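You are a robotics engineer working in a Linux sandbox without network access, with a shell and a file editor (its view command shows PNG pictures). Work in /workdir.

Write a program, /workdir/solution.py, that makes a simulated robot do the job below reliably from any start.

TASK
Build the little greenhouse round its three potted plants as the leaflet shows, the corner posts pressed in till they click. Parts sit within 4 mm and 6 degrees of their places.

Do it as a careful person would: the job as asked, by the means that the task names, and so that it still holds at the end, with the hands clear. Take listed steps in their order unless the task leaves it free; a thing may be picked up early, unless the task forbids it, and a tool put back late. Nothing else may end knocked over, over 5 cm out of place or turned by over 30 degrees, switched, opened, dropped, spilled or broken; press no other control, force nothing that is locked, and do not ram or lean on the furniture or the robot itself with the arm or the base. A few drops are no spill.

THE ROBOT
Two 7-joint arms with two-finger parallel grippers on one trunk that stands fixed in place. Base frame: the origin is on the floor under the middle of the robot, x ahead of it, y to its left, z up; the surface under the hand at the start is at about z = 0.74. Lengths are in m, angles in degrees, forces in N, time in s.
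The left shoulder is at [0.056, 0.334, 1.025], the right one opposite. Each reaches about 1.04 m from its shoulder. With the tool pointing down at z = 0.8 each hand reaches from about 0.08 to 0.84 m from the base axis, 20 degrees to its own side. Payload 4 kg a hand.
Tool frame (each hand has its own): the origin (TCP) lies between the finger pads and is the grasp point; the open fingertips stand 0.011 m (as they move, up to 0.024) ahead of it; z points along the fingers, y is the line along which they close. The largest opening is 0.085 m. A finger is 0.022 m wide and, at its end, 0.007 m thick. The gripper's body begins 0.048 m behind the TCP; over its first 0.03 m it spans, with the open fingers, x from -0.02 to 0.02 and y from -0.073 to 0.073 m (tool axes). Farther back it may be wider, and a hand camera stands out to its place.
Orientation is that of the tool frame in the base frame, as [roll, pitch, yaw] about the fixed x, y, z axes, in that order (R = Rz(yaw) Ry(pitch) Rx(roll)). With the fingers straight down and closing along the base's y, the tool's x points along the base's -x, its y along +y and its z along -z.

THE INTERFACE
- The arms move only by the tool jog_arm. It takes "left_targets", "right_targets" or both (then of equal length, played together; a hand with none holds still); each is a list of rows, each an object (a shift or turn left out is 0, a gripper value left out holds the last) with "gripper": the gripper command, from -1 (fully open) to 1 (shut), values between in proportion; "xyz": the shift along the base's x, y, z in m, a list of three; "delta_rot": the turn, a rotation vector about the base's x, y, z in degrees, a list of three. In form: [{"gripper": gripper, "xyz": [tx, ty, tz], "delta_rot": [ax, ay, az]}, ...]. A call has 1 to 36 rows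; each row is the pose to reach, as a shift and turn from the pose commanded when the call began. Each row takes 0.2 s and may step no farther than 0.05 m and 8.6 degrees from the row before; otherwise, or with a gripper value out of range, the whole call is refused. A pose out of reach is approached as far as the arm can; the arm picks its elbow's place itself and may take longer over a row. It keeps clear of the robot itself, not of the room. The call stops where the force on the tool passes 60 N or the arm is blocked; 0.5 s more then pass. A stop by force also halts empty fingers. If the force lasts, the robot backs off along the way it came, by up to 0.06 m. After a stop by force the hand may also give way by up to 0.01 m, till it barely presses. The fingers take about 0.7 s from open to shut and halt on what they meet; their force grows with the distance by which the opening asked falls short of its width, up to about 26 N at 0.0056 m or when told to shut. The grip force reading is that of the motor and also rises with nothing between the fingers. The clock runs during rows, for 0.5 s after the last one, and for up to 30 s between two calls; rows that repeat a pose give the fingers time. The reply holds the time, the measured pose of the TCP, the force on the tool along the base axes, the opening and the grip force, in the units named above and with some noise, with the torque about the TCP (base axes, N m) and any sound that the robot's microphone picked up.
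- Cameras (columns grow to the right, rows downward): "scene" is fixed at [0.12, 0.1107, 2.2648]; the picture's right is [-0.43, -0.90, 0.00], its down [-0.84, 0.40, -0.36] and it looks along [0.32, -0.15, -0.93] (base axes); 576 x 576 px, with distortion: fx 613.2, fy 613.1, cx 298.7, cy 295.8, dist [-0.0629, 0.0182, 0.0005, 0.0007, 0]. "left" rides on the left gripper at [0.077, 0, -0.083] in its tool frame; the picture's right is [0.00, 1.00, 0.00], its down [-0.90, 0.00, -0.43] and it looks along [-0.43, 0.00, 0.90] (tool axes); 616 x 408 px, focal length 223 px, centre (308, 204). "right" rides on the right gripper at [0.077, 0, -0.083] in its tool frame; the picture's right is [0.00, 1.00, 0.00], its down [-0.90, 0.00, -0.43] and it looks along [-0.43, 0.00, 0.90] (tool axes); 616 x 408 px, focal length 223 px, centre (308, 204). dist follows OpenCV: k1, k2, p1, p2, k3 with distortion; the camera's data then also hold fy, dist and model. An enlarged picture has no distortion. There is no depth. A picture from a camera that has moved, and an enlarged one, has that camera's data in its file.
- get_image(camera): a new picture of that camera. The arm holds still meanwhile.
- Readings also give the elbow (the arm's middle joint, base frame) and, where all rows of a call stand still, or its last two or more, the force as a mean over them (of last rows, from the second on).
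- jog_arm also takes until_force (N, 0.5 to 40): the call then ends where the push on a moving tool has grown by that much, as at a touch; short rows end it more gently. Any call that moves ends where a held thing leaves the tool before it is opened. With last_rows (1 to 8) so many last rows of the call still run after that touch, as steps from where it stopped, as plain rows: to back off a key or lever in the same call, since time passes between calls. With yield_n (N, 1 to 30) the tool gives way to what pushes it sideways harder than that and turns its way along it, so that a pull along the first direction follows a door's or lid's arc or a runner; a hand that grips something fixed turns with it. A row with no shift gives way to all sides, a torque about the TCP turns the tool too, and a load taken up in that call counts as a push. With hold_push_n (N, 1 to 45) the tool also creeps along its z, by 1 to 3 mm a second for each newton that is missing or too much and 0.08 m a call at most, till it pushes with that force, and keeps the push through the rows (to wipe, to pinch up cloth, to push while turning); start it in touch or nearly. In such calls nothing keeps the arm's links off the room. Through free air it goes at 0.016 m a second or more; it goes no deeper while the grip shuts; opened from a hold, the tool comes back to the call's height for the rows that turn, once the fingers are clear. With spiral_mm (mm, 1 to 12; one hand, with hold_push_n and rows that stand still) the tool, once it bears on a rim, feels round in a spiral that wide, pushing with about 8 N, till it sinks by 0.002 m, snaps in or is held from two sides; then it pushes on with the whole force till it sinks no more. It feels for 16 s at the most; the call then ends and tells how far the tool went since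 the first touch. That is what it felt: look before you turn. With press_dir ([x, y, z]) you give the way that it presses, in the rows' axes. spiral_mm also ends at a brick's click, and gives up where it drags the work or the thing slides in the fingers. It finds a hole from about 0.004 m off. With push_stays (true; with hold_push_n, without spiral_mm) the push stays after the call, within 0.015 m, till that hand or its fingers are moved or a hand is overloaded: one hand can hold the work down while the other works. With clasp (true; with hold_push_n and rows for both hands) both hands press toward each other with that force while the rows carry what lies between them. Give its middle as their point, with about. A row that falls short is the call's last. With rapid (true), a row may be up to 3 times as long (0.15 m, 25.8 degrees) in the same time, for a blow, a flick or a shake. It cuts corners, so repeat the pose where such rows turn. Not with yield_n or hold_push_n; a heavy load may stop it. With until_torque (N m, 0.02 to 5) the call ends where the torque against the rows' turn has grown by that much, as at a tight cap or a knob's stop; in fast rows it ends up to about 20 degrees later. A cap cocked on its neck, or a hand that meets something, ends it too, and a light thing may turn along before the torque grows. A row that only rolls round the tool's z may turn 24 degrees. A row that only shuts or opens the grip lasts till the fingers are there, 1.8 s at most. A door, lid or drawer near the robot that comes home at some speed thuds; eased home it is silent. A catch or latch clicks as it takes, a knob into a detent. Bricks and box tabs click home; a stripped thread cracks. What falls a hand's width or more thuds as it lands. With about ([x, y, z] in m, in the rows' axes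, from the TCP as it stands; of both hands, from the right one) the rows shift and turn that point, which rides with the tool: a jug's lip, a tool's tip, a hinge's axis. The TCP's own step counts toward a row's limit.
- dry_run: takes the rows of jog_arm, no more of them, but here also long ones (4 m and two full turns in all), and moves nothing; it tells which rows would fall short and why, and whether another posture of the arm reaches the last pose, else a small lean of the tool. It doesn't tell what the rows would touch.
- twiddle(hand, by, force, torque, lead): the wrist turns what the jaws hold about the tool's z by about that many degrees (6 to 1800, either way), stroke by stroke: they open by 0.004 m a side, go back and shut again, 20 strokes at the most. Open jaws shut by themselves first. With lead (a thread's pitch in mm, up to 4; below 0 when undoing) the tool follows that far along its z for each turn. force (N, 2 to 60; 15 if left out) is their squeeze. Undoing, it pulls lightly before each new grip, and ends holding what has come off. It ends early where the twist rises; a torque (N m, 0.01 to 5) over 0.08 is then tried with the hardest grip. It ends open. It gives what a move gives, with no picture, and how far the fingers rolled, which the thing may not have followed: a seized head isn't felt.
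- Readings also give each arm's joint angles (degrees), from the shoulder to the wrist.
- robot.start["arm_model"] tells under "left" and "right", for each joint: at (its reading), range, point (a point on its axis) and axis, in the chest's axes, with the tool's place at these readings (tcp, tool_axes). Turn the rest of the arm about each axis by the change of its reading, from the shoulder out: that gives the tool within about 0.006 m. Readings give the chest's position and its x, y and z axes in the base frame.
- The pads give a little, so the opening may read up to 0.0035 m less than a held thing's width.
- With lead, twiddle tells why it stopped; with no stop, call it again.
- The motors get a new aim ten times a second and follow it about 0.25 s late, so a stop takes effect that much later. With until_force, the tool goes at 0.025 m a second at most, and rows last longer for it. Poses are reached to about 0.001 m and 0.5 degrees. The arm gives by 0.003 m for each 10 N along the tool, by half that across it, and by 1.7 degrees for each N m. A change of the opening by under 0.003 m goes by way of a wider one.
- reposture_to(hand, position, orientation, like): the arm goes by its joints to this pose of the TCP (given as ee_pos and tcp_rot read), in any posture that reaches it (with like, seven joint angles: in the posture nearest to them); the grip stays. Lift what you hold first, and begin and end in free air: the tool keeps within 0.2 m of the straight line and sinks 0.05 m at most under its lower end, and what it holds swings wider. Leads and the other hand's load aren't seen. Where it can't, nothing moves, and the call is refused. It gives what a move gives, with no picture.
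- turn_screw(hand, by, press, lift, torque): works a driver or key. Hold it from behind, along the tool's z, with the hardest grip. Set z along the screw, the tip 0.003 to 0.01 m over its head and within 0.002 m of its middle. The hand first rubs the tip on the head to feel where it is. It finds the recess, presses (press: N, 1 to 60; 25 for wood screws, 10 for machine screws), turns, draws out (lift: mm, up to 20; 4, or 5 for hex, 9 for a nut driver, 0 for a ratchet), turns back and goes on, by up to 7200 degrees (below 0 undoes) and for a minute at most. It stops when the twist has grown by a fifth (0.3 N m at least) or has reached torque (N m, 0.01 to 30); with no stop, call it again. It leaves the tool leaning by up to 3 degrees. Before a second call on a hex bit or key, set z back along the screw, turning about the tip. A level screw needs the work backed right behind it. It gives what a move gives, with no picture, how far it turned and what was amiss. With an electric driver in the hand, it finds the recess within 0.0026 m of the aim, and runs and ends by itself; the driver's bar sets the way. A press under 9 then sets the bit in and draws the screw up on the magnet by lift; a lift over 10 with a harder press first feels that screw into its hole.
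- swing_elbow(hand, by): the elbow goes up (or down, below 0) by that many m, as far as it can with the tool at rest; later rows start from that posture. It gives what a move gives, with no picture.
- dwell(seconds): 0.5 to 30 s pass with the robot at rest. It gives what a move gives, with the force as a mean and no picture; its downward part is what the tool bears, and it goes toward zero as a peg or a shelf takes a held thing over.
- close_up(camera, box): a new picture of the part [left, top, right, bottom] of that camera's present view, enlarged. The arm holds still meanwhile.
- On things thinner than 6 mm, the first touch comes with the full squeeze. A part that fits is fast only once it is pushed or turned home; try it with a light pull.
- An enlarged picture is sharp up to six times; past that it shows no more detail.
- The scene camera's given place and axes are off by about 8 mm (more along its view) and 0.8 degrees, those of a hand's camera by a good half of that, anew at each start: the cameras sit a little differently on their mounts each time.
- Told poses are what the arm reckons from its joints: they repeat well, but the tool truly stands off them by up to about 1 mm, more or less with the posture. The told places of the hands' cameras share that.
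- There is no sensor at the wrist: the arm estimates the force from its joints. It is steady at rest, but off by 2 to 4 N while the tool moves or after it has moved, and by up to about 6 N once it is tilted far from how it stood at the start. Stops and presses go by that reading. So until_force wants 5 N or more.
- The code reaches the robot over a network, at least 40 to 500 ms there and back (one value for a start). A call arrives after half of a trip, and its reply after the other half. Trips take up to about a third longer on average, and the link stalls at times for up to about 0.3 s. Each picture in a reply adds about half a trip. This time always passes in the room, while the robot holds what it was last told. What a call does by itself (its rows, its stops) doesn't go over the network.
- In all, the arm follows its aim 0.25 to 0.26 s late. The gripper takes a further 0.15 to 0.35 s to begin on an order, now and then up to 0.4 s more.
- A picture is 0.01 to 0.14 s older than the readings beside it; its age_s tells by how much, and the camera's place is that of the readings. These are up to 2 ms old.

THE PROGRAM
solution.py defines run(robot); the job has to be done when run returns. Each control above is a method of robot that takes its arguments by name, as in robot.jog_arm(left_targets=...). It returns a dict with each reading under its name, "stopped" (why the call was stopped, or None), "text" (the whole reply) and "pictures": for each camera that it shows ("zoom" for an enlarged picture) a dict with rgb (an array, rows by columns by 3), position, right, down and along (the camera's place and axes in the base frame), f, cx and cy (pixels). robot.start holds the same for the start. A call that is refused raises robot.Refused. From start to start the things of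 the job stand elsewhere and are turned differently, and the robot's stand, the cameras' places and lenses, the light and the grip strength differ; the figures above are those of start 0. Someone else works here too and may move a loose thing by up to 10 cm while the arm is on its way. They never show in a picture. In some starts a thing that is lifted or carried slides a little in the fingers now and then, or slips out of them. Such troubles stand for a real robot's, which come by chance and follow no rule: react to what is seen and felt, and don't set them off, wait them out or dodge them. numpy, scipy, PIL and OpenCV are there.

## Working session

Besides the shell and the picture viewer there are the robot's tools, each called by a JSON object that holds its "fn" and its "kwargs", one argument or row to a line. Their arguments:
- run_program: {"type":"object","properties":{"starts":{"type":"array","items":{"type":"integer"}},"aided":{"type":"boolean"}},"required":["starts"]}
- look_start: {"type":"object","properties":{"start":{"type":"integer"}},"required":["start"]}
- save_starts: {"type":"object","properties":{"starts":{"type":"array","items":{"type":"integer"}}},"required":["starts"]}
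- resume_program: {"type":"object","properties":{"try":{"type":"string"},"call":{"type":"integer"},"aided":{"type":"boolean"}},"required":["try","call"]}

Start 0 reads:
time_s: 0.0
left_ee_pos: [0.3101, 0.573, 1.0804]
left_tcp_rot: [-179.9, -0.1, -180.0]
left_wrist_force: [0.0, 0.0, 0.0]
left_ft_torque: [0.0, 0.0, 0.0]
left_finger_gap: 0.0853
left_gripper_force: 0.0
left_joint angles: [-41.2, 5.3, 3.7, 94.6, -0.3, 80.2, -135.1]
left_elbow: [0.086, 0.3599, 1.444]
right_ee_pos: [0.5551, -0.2921, 0.988]
right_tcp_rot: [-180.0, 0.0, 180.0]
right_wrist_force: [0.0, 0.0, 0.0]
right_ft_torque: [0.0, 0.0, 0.0]
right_finger_gap: 0.0853
right_gripper_force: 0.0
right_joint angles: [-27.7, 40.9, -60.7, 78.8, 35.4, 80.3, 147.5]
right_elbow: [0.2962, -0.4641, 1.3461]
chest position: [-0.0001, -0.0001, 1.0248]
chest axes: [[1.0, -0.0002, 0.0], [0.0002, 1.0, 0.0], [0.0, 0.0, 1.0]]
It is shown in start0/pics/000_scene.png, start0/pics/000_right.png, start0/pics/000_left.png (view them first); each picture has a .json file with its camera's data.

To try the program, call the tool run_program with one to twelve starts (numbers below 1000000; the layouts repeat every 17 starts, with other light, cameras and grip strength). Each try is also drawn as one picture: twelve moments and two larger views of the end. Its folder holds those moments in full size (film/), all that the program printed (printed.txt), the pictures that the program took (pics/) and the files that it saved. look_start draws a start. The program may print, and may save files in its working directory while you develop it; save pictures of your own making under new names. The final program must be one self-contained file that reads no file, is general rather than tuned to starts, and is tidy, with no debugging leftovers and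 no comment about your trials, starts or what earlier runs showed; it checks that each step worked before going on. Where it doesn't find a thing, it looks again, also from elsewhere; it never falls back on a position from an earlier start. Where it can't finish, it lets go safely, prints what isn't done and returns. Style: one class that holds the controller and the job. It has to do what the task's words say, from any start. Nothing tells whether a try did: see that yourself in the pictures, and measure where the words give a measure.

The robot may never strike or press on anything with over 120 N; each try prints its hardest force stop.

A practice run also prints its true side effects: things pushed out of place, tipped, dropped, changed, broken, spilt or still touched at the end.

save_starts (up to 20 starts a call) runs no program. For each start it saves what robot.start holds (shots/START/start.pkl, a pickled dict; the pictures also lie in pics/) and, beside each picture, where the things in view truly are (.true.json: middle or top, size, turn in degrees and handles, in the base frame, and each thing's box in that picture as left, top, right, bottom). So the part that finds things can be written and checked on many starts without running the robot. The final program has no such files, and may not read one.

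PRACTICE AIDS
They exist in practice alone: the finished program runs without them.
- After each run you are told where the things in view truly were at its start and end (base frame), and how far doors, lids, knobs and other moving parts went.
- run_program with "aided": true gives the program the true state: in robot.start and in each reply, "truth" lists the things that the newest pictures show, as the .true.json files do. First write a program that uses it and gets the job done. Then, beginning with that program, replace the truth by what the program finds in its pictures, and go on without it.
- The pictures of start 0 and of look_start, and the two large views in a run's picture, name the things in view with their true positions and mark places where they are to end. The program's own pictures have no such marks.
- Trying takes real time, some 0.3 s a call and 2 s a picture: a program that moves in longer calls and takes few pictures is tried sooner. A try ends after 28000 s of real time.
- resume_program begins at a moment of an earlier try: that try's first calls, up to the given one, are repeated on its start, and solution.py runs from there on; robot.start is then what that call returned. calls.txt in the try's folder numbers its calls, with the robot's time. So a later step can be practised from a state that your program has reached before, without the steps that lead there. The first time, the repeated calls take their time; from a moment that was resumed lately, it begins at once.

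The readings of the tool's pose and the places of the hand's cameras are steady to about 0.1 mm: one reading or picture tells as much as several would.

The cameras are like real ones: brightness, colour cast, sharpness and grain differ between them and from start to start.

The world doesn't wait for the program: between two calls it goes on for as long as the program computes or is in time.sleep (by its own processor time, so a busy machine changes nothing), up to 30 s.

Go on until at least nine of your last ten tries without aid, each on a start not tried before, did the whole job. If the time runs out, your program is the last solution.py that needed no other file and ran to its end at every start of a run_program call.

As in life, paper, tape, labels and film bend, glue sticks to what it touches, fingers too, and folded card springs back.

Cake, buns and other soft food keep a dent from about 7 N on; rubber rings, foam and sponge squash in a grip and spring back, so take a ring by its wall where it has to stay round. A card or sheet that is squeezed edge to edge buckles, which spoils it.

```bash
cd /workdir && ls -laR . | head -50 && cat start0/pics/*.json
```

```text
.:
total 16
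drwxr-xr-x  4 agent agent 4096 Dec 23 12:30 .
drwxr-xr-x 22 root  root  4096 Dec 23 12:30 ..
drwxr-xr-x  2 agent agent 4096 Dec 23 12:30 pics
drwxr-xr-x  3 agent agent 4096 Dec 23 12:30 start0

./pics:
total 8
drwxr-xr-x 2 agent agent 4096 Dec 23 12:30 .
drwxr-xr-x 4 agent agent 4096 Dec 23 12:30 ..

./start0:
total 12
drwxr-xr-x 3 agent agent 4096 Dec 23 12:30 .
drwxr-xr-x 4 agent agent 4096 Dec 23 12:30 ..
drwxr-xr-x 2 agent agent 4096 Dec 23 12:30 pics

./start0/pics:
total 1204
drwxr-xr-x 2 agent agent   4096 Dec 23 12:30 .
drwxr-xr-x 3 agent agent   4096 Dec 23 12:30 ..
-rw-r--r-- 1 agent agent    194 Jan  1  1970 000_left.json
-rw-r--r-- 1 agent agent 302312 Jan  1  1970 000_left.png
-rw-r--r-- 1 agent agent    196 Jan  1  1970 000_right.json
-rw-r--r-- 1 agent agent 361724 Jan  1  1970 000_right.png
-rw-r--r-- 1 agent agent    274 Jan  1  1970 000_scene.json
-rw-r--r-- 1 agent agent 541748 Jan  1  1970 000_scene.png
{"position": [0.2334, 0.5725, 1.1644], "right": [-0.0009, 1.0, 0.001], "down": [0.9033, 0.0003, 0.4291], "along": [0.4291, 0.0014, -0.9033], "f": 222.9, "cx": 308.0, "cy": 204.0, "age_s": 0.019}{"position": [0.4775, -0.2932, 1.0706], "right": [-0.0018, 1.0, 0.0021], "down": [0.9024, 0.0007, 0.4308], "along": [0.4308, 0.0027, -0.9024], "f": 222.9, "cx": 308.0, "cy": 204.0, "age_s": 0.043}{"position": [0.12, 0.1107, 2.2648], "right": [-0.4277, -0.9039, 0.0], "down": [-0.8447, 0.3996, -0.356], "along": [0.3218, -0.1523, -0.9345], "f": 613.2, "cx": 298.7, "cy": 295.8, "fy": 613.1, "dist": [-0.0629, 0.0182, 0.0005, 0.0007, 0], "model": "radial", "age_s": 0.067}
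```

View /workdir/start0/pics/000_scene.png

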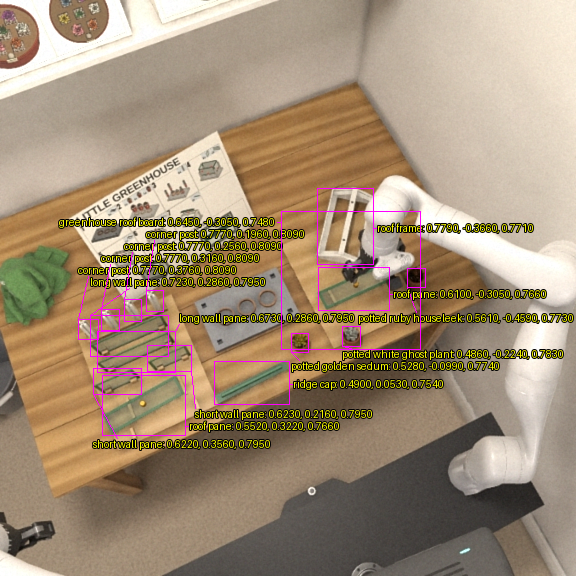

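View /workdir/start0/pics/000_right.png

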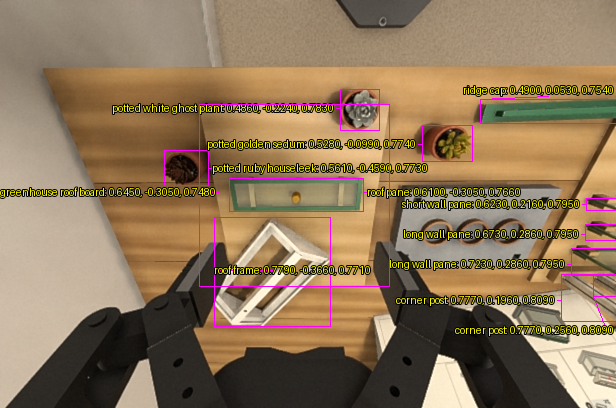

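View /workdir/start0/pics/000_left.png

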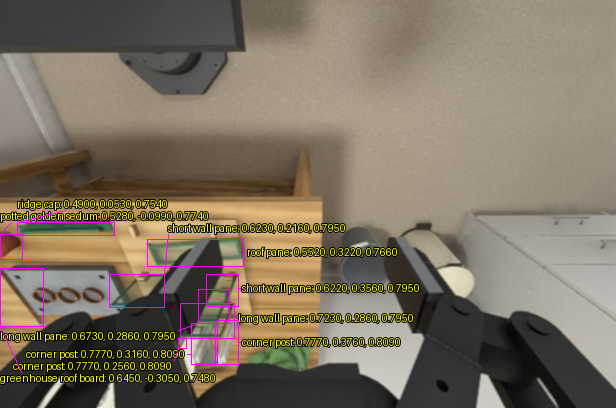

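{"fn": "save_starts", "kwargs": {
  "starts": [0,1,2,3,4,5,6,7,8,9,10,11,12,13,14,15,16]
}}

```text
shots/0: start.pkl, pics/000_scene.true.json, pics/000_right.true.json, pics/000_left.true.json
shots/1: start.pkl, pics/000_scene.true.json, pics/000_right.true.json, pics/000_left.true.json
shots/2: start.pkl, pics/000_scene.true.json, pics/000_right.true.json, pics/000_left.true.json
shots/3: start.pkl, pics/000_scene.true.json, pics/000_right.true.json, pics/000_left.true.json
shots/4: start.pkl, pics/000_scene.true.json, pics/000_right.true.json, pics/000_left.true.json
shots/5: start.pkl, pics/000_scene.true.json, pics/000_right.true.json, pics/000_left.true.json
shots/6: start.pkl, pics/000_scene.true.json, pics/000_right.true.json, pics/000_left.true.json
shots/7: start.pkl, pics/000_scene.true.json, pics/000_right.true.json, pics/000_left.true.json
shots/8: start.pkl, pics/000_scene.true.json, pics/000_right.true.json, pics/000_left.true.json
shots/9: start.pkl, pics/000_scene.true.json, pics/000_right.true.json, pics/000_left.true.json
shots/10: start.pkl, pics/000_scene.true.json, pics/000_right.true.json, pics/000_left.true.json
shots/11: start.pkl, pics/000_scene.true.json, pics/000_right.true.json, pics/000_left.true.json
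shots/12: start.pkl, pics/000_scene.true.json, pics/000_right.true.json, pics/000_left.true.json
shots/13: start.pkl, pics/000_scene.true.json, pics/000_right.true.json, pics/000_left.true.json
shots/14: start.pkl, pics/000_scene.true.json, pics/000_right.true.json, pics/000_left.true.json
shots/15: start.pkl, pics/000_scene.true.json, pics/000_right.true.json, pics/000_left.true.json
shots/16: start.pkl, pics/000_scene.true.json, pics/000_right.true.json, pics/000_left.true.json
```

```bash
cd /workdir && ls shots/0 shots/0/pics && python3 -c "
import json
for t in json.load(open('shots/0/pics/000_scene.true.json')) if isinstance(json.load(open('shots/0/pics/000_scene.true.json')),list) else json.load(open('shots/0/pics/000_scene.true.json')).items(): print(t)
import pickle
s=pickle.load(open('shots/0/start.pkl','rb'))
for k,v in s.items():
    if k!='pictures': print(k,':',v)
print({k:list(v.keys()) for k,v in s['pictures'].items()})
"; nproc; free -g; python3 -V; pip list 2>/dev/null
```

```text
shots/0:
pics
start.pkl

shots/0/pics:
000_left.json
000_left.png
000_left.true.json
000_right.json
000_right.png
000_right.true.json
000_scene.json
000_scene.png
000_scene.true.json
('time_s', 0.0)
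('things', [{'name': 'potted ruby houseleek', 'centre': [0.561, -0.459, 0.773], 'size': [0.046, 0.046, 0.066], 'yaw': -71.0, 'tilt': 0, 'foot_top_z': [0.74, 0.806], 'box': [407, 268, 425, 287]}, {'name': 'potted white ghost plant', 'centre': [0.486, -0.224, 0.783], 'size': [0.046, 0.046, 0.067], 'yaw': -126.0, 'tilt': 0, 'foot_top_z': [0.749, 0.816], 'box': [342, 326, 360, 346]}, {'name': 'potted golden sedum', 'centre': [0.528, -0.099, 0.774], 'size': [0.046, 0.046, 0.068], 'yaw': -64.0, 'tilt': 0, 'foot_top_z': [0.74, 0.808], 'box': [291, 333, 308, 352]}, {'name': 'long wall pane', 'centre': [0.673, 0.286, 0.795], 'size': [0.189, 0.003, 0.093], 'yaw': -90.0, 'tilt': 1, 'foot_top_z': [0.749, 0.842], 'box': [97, 331, 175, 372]}, {'name': 'long wall pane', 'centre': [0.723, 0.286, 0.795], 'size': [0.189, 0.003, 0.093], 'yaw': -90.0, 'tilt': 1, 'foot_top_z': [0.749, 0.842], 'box': [90, 315, 168, 356]}, {'name': 'short wall pane', 'centre': [0.622, 0.356, 0.795], 'size': [0.099, 0.003, 0.093], 'yaw': -90.0, 'tilt': 1, 'foot_top_z': [0.749, 0.842], 'box': [93, 368, 141, 394]}, {'name': 'short wall pane', 'centre': [0.623, 0.216, 0.795], 'size': [0.099, 0.003, 0.093], 'yaw': -90.0, 'tilt': 1, 'foot_top_z': [0.749, 0.842], 'box': [147, 345, 191, 371]}, {'name': 'roof frame', 'centre': [0.779, -0.366, 0.771], 'size': [0.218, 0.128, 0.044], 'yaw': -38.0, 'tilt': 0, 'foot_top_z': [0.749, 0.793], 'box': [317, 188, 373, 264]}, {'name': 'roof pane', 'centre': [0.552, 0.322, 0.766], 'size': [0.203, 0.054, 0.018], 'yaw': -85.0, 'tilt': 0, 'foot_top_z': [0.757, 0.775], 'box': [102, 375, 185, 435]}, {'name': 'roof pane', 'centre': [0.61, -0.305, 0.766], 'size': [0.203, 0.054, 0.018], 'yaw': -90.0, 'tilt': 0, 'foot_top_z': [0.757, 0.775], 'box': [318, 267, 389, 310]}, {'name': 'ridge cap',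 'centre': [0.49, 0.053, 0.754], 'size': [0.2, 0.024, 0.029], 'yaw': -88.0, 'tilt': 0, 'foot_top_z': [0.74, 0.769], 'box': [214, 361, 289, 404]}, {'name': 'corner post', 'centre': [0.777, 0.376, 0.809], 'size': [0.018, 0.018, 0.116], 'yaw': -90.0, 'tilt': 0, 'foot_top_z': [0.751, 0.867], 'box': [78, 319, 98, 339]}, {'name': 'corner post', 'centre': [0.777, 0.316, 0.809], 'size': [0.018, 0.018, 0.116], 'yaw': -90.0, 'tilt': 0, 'foot_top_z': [0.751, 0.867], 'box': [101, 309, 119, 330]}, {'name': 'corner post', 'centre': [0.777, 0.256, 0.809], 'size': [0.018, 0.018, 0.116], 'yaw': -90.0, 'tilt': 0, 'foot_top_z': [0.751, 0.867], 'box': [124, 299, 141, 321]}, {'name': 'corner post', 'centre': [0.777, 0.196, 0.809], 'size': [0.018, 0.018, 0.116], 'yaw': -90.0, 'tilt': 0, 'foot_top_z': [0.751, 0.867], 'box': [146, 290, 163, 311]}, {'name': 'greenhouse roof board', 'centre': [0.645, -0.305, 0.748], 'size': [0.26, 0.33, 0.017], 'yaw': -90.0, 'tilt': 0, 'foot_top_z': [0.74, 0.757], 'box': [281, 211, 420, 349]}])
stopped : None
text : time_s: 0.0
left_ee_pos: [0.3101, 0.573, 1.0804]
left_tcp_rot: [-179.9, -0.1, -180.0]
left_wrist_force: [0.0, 0.0, 0.0]
left_ft_torque: [0.0, 0.0, 0.0]
left_finger_gap: 0.0853
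left_gripper_force: 0.0
left_joint angles: [-41.2, 5.3, 3.7, 94.6, -0.3, 80.2, -135.1]
left_elbow: [0.086, 0.3599, 1.444]
right_ee_pos: [0.5551, -0.2921, 0.988]
right_tcp_rot: [-180.0, 0.0, 180.0]
right_wrist_force: [0.0, 0.0, 0.0]
right_ft_torque: [0.0, 0.0, 0.0]
right_finger_gap: 0.0853
right_gripper_force: 0.0
right_joint angles: [-27.7, 40.9, -60.7, 78.8, 35.4, 80.3, 147.5]
right_elbow: [0.2962, -0.4641, 1.3461]
chest position: [-0.0001, -0.0001, 1.0248]
chest axes: [[1.0, -0.0002, 0.0], [0.0002, 1.0, 0.0], [0.0, 0.0, 1.0]]
time_s : 0.0
left_ee_pos : [0.3101, 0.573, 1.0804]
left_tcp_rot : [-179.9, -0.1, -180.0]
left_wrist_force : [0.0, 0.0, 0.0]
left_ft_torque : [0.0, 0.0, 0.0]
left_finger_gap : 0.0853
left_gripper_force : 0.0
left_joint angles : [-41.2, 5.3, 3.7, 94.6, -0.3, 80.2, -135.1]
left_elbow : [0.086, 0.3599, 1.444]
right_ee_pos : [0.5551, -0.2921, 0.988]
right_tcp_rot : [-180.0, 0.0, 180.0]
right_wrist_force : [0.0, 0.0, 0.0]
right_ft_torque : [0.0, 0.0, 0.0]
right_finger_gap : 0.0853
right_gripper_force : 0.0
right_joint angles : [-27.7, 40.9, -60.7, 78.8, 35.4, 80.3, 147.5]
right_elbow : [0.2962, -0.4641, 1.3461]
chest position : [-0.0001, -0.0001, 1.0248]
chest axes : [[1.0, -0.0002, 0.0], [0.0002, 1.0, 0.0], [0.0, 0.0, 1.0]]
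arm_model : {'left': {'at': [-41.15, 5.28, 3.66, 94.58, -0.33, 80.24, -135.14], 'range': [[-175.0, 175.0], [-126.0, 126.0], [-175.0, 175.0], [2.0, 145.0], [-175.0, 175.0], [-117.0, 117.0], [-175.0, 175.0]], 'point': [[0.06, 0.33, -0.1284], [0.0565, 0.334, 0.0], [0.0669, 0.3516, 0.2095], [0.0859, 0.3598, 0.4189], [0.236, 0.5001, 0.3832], [0.3101, 0.5736, 0.3651], [0.31, 0.5733, 0.1976]], 'axis': [[0.0, 0.0, -1.0], [-0.6581, 0.753, 0.0], [0.0693, 0.0606, 0.9958], [-0.7045, 0.7096, 0.0059], [0.6985, 0.6949, -0.1711], [-0.7053, 0.709, 0.0002], [-0.0013, -0.001, -1.0]], 'slides': [False, False, False, False, False, False, False], 'tcp': [0.3098, 0.5732, 0.0556], 'tool_axes': [[-1.0, 0.0001, 0.0013], [0.0001, 1.0, -0.001], [-0.0013, -0.001, -1.0]]}, 'right': {'at': [-27.72, 40.9, -60.74, 78.81, 35.4, 80.33, 147.53], 'range': [[-175.0, 175.0], [-126.0, 126.0], [-175.0, 175.0], [2.0, 145.0], [-175.0, 175.0], [-117.0, 117.0], [-175.0, 175.0]], 'point': [[0.06, -0.33, -0.1284], [0.0575, -0.3348, 0.0], [0.1765, -0.4045, 0.159], [0.2961, -0.4638, 0.3217], [0.4671, -0.3486, 0.2905], [0.5551, -0.2923, 0.2728], [0.5551, -0.2921, 0.1053]], 'axis': [[0.0, 0.0, 1.0], [0.4651, 0.8853, 0.0], [-0.5796, 0.3045, -0.7559], [-0.3565, 0.7394, 0.5711], [-0.8314, -0.53, 0.1672], [-0.5375, 0.8432, 0.0], [-0.0006, -0.0004, 1.0]], 'slides': [False, False, False, False, False, False, False], 'tcp': [0.5552, -0.2921, -0.0367], 'tool_axes': [[-1.0, -0.0008, -0.0006], [-0.0008, 1.0, 0.0004], [0.0006, 0.0004, -1.0]]}}
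{'scene': ['position', 'right', 'down', 'along', 'f', 'cx', 'cy', 'fy', 'dist', 'model', 'age_s', 'rgb'], 'right': ['position', 'right', 'down', 'along', 'f', 'cx', 'cy', 'age_s', 'rgb'], 'left': ['position', 'right', 'down', 'along', 'f', 'cx', 'cy', 'age_s', 'rgb']}
2
               total        used        free      shared  buff/cache   available
Mem:               3           0           3           0           0           3
Swap:              0           0           0
Python 3.13.15
```

View /workdir/shots/0/pics/000_scene.png

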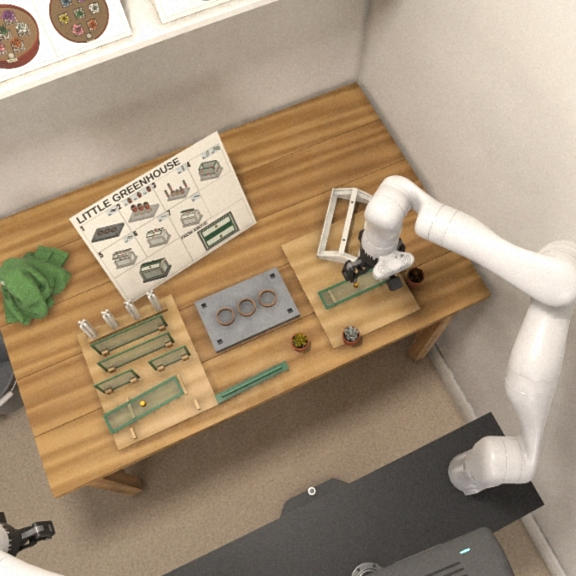

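```bash
cd /workdir && mkdir -p v && python3 -c "
from PIL import Image
for k,rng in enumerate([range(1,7),range(7,13),range(13,17)]):
    M=Image.new('RGB',(576*3,576*2))
    for j,i in enumerate(rng):
        M.paste(Image.open(f'shots/{i}/pics/000_scene.png'),(576*(j%3),576*(j//3)))
    M.save(f'v/m{k}.png')
"
python3 -c "
import json
for i in range(17):
    T=json.load(open(f'/workdir/shots/{i}/pics/000_scene.true.json'))['things']
    print('---',i)
    for t in T: print('  ',t['name'],t['centre'],t['size'],t['yaw'],t['tilt'], {k:v for k,v in t.items() if k not in ('name','centre','size','yaw','tilt','box','foot_top_z')})
" | head -130
```

```text
--- 0
   potted ruby houseleek [0.561, -0.459, 0.773] [0.046, 0.046, 0.066] -71.0 0 {}
   potted white ghost plant [0.486, -0.224, 0.783] [0.046, 0.046, 0.067] -126.0 0 {}
   potted golden sedum [0.528, -0.099, 0.774] [0.046, 0.046, 0.068] -64.0 0 {}
   long wall pane [0.673, 0.286, 0.795] [0.189, 0.003, 0.093] -90.0 1 {}
   long wall pane [0.723, 0.286, 0.795] [0.189, 0.003, 0.093] -90.0 1 {}
   short wall pane [0.622, 0.356, 0.795] [0.099, 0.003, 0.093] -90.0 1 {}
   short wall pane [0.623, 0.216, 0.795] [0.099, 0.003, 0.093] -90.0 1 {}
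   roof frame [0.779, -0.366, 0.771] [0.218, 0.128, 0.044] -38.0 0 {}
   roof pane [0.552, 0.322, 0.766] [0.203, 0.054, 0.018] -85.0 0 {}
   roof pane [0.61, -0.305, 0.766] [0.203, 0.054, 0.018] -90.0 0 {}
   ridge cap [0.49, 0.053, 0.754] [0.2, 0.024, 0.029] -88.0 0 {}
   corner post [0.777, 0.376, 0.809] [0.018, 0.018, 0.116] -90.0 0 {}
   corner post [0.777, 0.316, 0.809] [0.018, 0.018, 0.116] -90.0 0 {}
   corner post [0.777, 0.256, 0.809] [0.018, 0.018, 0.116] -90.0 0 {}
   corner post [0.777, 0.196, 0.809] [0.018, 0.018, 0.116] -90.0 0 {}
   greenhouse roof board [0.645, -0.305, 0.748] [0.26, 0.33, 0.017] -90.0 0 {}
--- 1
   potted ruby houseleek [0.475, -0.277, 0.782] [0.046, 0.046, 0.066] -129.0 0 {}
   potted white ghost plant [0.46, -0.128, 0.762] [0.046, 0.046, 0.067] -142.0 80 {}
   potted golden sedum [0.53, -0.454, 0.774] [0.046, 0.046, 0.068] -144.0 0 {}
   long wall pane [0.629, 0.28, 0.795] [0.189, 0.003, 0.093] -90.0 1 {}
   long wall pane [0.679, 0.28, 0.795] [0.189, 0.003, 0.093] -90.0 1 {}
   short wall pane [0.579, 0.35, 0.795] [0.099, 0.003, 0.093] -90.0 1 {}
   short wall pane [0.579, 0.21, 0.795] [0.099, 0.003, 0.093] -90.0 1 {}
   roof frame [0.694, -0.282, 0.771] [0.218, 0.128, 0.044] 93.0 0 {}
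   roof pane [0.515, 0.28, 0.766] [0.203, 0.054, 0.018] -90.0 0 {}
   roof pane [0.448, -0.466, 0.756] [0.203, 0.054, 0.018] 87.0 4 {}
   ridge cap [0.452, 0.28, 0.765] [0.2, 0.024, 0.029] -90.0 0 {}
   corner post [0.733, 0.37, 0.809] [0.018, 0.018, 0.116] -90.0 0 {}
   corner post [0.733, 0.31, 0.809] [0.018, 0.018, 0.116] -90.0 0 {}
   corner post [0.733, 0.25, 0.809] [0.018, 0.018, 0.116] -90.0 0 {}
   corner post [0.733, 0.19, 0.809] [0.018, 0.018, 0.116] -90.0 0 {}
   greenhouse pane board [0.595, 0.28, 0.755] [0.27, 0.33, 0.031] -90.0 0 {}
--- 2
   potted ruby houseleek [0.362, -0.147, 0.773] [0.046, 0.046, 0.066] 16.0 0 {}
   potted white ghost plant [0.446, -0.096, 0.774] [0.046, 0.046, 0.067] 68.0 0 {}
   potted golden sedum [0.382, -0.3, 0.783] [0.046, 0.046, 0.068] 3.0 0 {}
   long wall pane [0.576, 0.294, 0.795] [0.189, 0.003, 0.093] -93.0 1 {}
   long wall pane [0.626, 0.292, 0.795] [0.189, 0.003, 0.093] -93.0 1 {}
   short wall pane [0.53, 0.367, 0.795] [0.099, 0.003, 0.093] -93.0 1 {}
   short wall pane [0.523, 0.227, 0.795] [0.099, 0.003, 0.093] -93.0 1 {}
   roof frame [0.686, -0.388, 0.77] [0.218, 0.128, 0.044] -79.0 4 {}
   roof pane [0.45, 0.337, 0.764] [0.203, 0.054, 0.018] 86.0 4 {}
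   roof pane [0.51, -0.305, 0.766] [0.203, 0.054, 0.018] -90.0 0 {}
   ridge cap [0.349, 0.127, 0.754] [0.2, 0.024, 0.029] -90.0 0 {}
   corner post [0.685, 0.379, 0.809] [0.018, 0.018, 0.116] -93.0 0 {}
   corner post [0.682, 0.319, 0.809] [0.018, 0.018, 0.116] -93.0 0 {}
   corner post [0.679, 0.259, 0.809] [0.018, 0.018, 0.116] -93.0 0 {}
   corner post [0.676, 0.199, 0.809] [0.018, 0.018, 0.116] -93.0 0 {}
   greenhouse pane board [0.543, 0.296, 0.755] [0.27, 0.33, 0.031] -93.0 0 {}
--- 3
   potted ruby houseleek [0.525, -0.358, 0.773] [0.046, 0.046, 0.066] -78.0 0 {}
   potted white ghost plant [0.48, 0.029, 0.774] [0.046, 0.046, 0.067] -93.0 0 {}
   potted golden sedum [0.443, -0.183, 0.783] [0.046, 0.046, 0.068] 104.0 0 {}
   long wall pane [0.629, 0.38, 0.795] [0.189, 0.003, 0.093] -90.0 1 {}
   long wall pane [0.679, 0.38, 0.795] [0.189, 0.003, 0.093] -90.0 1 {}
   short wall pane [0.579, 0.45, 0.795] [0.099, 0.003, 0.093] -90.0 1 {}
   short wall pane [0.579, 0.31, 0.795] [0.099, 0.003, 0.093] -90.0 1 {}
   roof frame [0.734, -0.276, 0.771] [0.218, 0.128, 0.044] 169.0 0 {}
   roof pane [0.515, 0.38, 0.766] [0.203, 0.054, 0.018] -90.0 0 {}
   roof pane [0.56, -0.205, 0.766] [0.203, 0.054, 0.018] -90.0 0 {}
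   ridge cap [0.451, 0.312, 0.765] [0.2, 0.024, 0.029] -98.0 2 {}
   corner post [0.733, 0.47, 0.809] [0.018, 0.018, 0.116] -90.0 0 {}
   corner post [0.733, 0.41, 0.809] [0.018, 0.018, 0.116] -90.0 0 {}
   corner post [0.733, 0.35, 0.809] [0.018, 0.018, 0.116] -90.0 0 {}
   corner post [0.733, 0.29, 0.809] [0.018, 0.018, 0.116] -90.0 0 {}
   greenhouse pane board [0.595, 0.38, 0.755] [0.27, 0.33, 0.031] -90.0 0 {}
--- 4
   potted ruby houseleek [0.443, -0.279, 0.782] [0.046, 0.046, 0.066] 128.0 0 {}
   potted white ghost plant [0.474, 0.0, 0.774] [0.046, 0.046, 0.067] 48.0 0 {}
   potted golden sedum [0.474, -0.094, 0.774] [0.046, 0.046, 0.068] 6.0 0 {}
   long wall pane [0.629, 0.28, 0.795] [0.189, 0.003, 0.093] -90.0 1 {}
   long wall pane [0.679, 0.28, 0.795] [0.189, 0.003, 0.093] -90.0 1 {}
   short wall pane [0.579, 0.35, 0.795] [0.099, 0.003, 0.093] -90.0 1 {}
   short wall pane [0.579, 0.21, 0.795] [0.099, 0.003, 0.093] -90.0 1 {}
   roof frame [0.672, -0.366, 0.771] [0.218, 0.128, 0.044] 85.0 0 {}
   roof pane [0.515, 0.28, 0.766] [0.203, 0.054, 0.018] -90.0 0 {}
   roof pane [0.56, -0.305, 0.766] [0.203, 0.054, 0.018] -90.0 0 {}
   ridge cap [0.452, 0.28, 0.765] [0.2, 0.024, 0.029] -90.0 0 {}
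   corner post [0.733, 0.37, 0.809] [0.018, 0.018, 0.116] -90.0 0 {}
   corner post [0.733, 0.31, 0.809] [0.018, 0.018, 0.116] -90.0 0 {}
   corner post [0.733, 0.25, 0.809] [0.018, 0.018, 0.116] -90.0 0 {}
   corner post [0.733, 0.19, 0.809] [0.018, 0.018, 0.116] -90.0 0 {}
   greenhouse pane board [0.595, 0.28, 0.755] [0.27, 0.33, 0.031] -90.0 0 {}
--- 5
   potted ruby houseleek [0.395, -0.315, 0.782] [0.046, 0.046, 0.066] 17.0 0 {}
   potted white ghost plant [0.707, 0.084, 0.774] [0.046, 0.046, 0.067] -55.0 0 {}
   potted golden sedum [0.416, 0.095, 0.774] [0.046, 0.046, 0.068] -33.0 0 {}
   long wall pane [0.579, 0.38, 0.795] [0.189, 0.003, 0.093] -90.0 1 {}
   long wall pane [0.629, 0.38, 0.795] [0.189, 0.003, 0.093] -90.0 1 {}
   short wall pane [0.529, 0.45, 0.795] [0.099, 0.003, 0.093] -90.0 1 {}
   short wall pane [0.529, 0.31, 0.795] [0.099, 0.003, 0.093] -90.0 1 {}
   roof frame [0.635, -0.205, 0.771] [0.218, 0.128, 0.044] -90.0 0 {}
   roof pane [0.465, 0.38, 0.766] [0.203, 0.054, 0.018] -90.0 0 {}
   roof pane [0.514, -0.348, 0.759] [0.203, 0.054, 0.018] 97.0 6 {}
   ridge cap [0.402, 0.38, 0.765] [0.2, 0.024, 0.029] -90.0 0 {}
   corner post [0.683, 0.47, 0.809] [0.018, 0.018, 0.116] -90.0 0 {}
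   corner post [0.683, 0.41, 0.809] [0.018, 0.018, 0.116] -90.0 0 {}
   corner post [0.683, 0.35, 0.809] [0.018, 0.018, 0.116] -90.0 0 {}
   corner post [0.683, 0.29, 0.809] [0.018, 0.018, 0.116] -90.0 0 {}
   greenhouse roof board [0.545, -0.205, 0.748] [0.26, 0.33, 0.017] -90.0 0 {}
--- 6
   potted ruby houseleek [0.445, -0.296, 0.782] [0.046, 0.046, 0.066] -118.0 0 {}
   potted white ghost plant [0.457, 0.005, 0.774] [0.046, 0.046, 0.067] 49.0 0 {}
   potted golden sedum [0.473, 0.135, 0.774] [0.046, 0.046, 0.068] -119.0 0 {}
   long wall pane [0.628, 0.389, 0.795] [0.189, 0.003, 0.093] -92.0 1 {}
   long wall pane [0.678, 0.387, 0.795] [0.189, 0.003, 0.093] -92.0 1 {}
   short wall pane [0.58, 0.461, 0.795] [0.099, 0.003, 0.093] -92.0 1 {}
   short wall pane [0.575, 0.321, 0.795] [0.099, 0.003, 0.093] -92.0 1 {}
   roof frame [0.734, -0.283, 0.771] [0.218, 0.128, 0.044] 159.0 0 {}
   roof pane [0.514, 0.393, 0.766] [0.203, 0.054, 0.018] -92.0 0 {}
   roof pane [0.56, -0.205, 0.766] [0.203, 0.054, 0.018] -90.0 0 {}
   ridge cap [0.451, 0.395, 0.765] [0.2, 0.024, 0.029] -92.0 0 {}
   corner post [0.735, 0.475, 0.809] [0.018, 0.018, 0.116] -92.0 0 {}
   corner post [0.733, 0.415, 0.809] [0.018, 0.018, 0.116] -92.0 0 {}
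   corner post [0.73, 0.355, 0.809] [0.018, 0.018, 0.116] -92.0 0 {}
   corner post [0.728, 0.295, 0.809] [0.018, 0.018, 0.116] -92.0 0 {}
   greenhouse roof board [0.595, -0.205, 0.748] [0.26, 0.33, 0.017] -90.0 0 {}
--- 7
   potted ruby houseleek [0.434, -0.336, 0.782] [0.046, 0.046, 0.066] -23.0 0 {}
   potted white ghost plant [0.694, -0.202, 0.783] [0.046, 0.046, 0.067] 91.0 0 {}
   potted golden sedum [0.462, -0.086, 0.774] [0.046, 0.046, 0.068] 149.0 0 {}
   long wall pane [0.629, 0.28, 0.795] [0.189, 0.003, 0.093] -90.0 1 {}
   long wall pane [0.679, 0.28, 0.795] [0.189, 0.003, 0.093] -90.0 1 {}
   short wall pane [0.579, 0.35, 0.795] [0.099, 0.003, 0.093] -90.0 1 {}
   short wall pane [0.579, 0.21, 0.795] [0.099, 0.003, 0.093] -90.0 1 {}
   roof frame [0.744, -0.375, 0.771] [0.218, 0.128, 0.044] 176.0 0 {}
   roof pane [0.515, 0.28, 0.766] [0.203, 0.054, 0.018] -90.0 0 {}
   roof pane [0.567, -0.254, 0.765] [0.203, 0.054, 0.018] 94.0 4 {}Exception ignored on flushing sys.stdout:
BrokenPipeError: [Errno 32] Broken pipe
```

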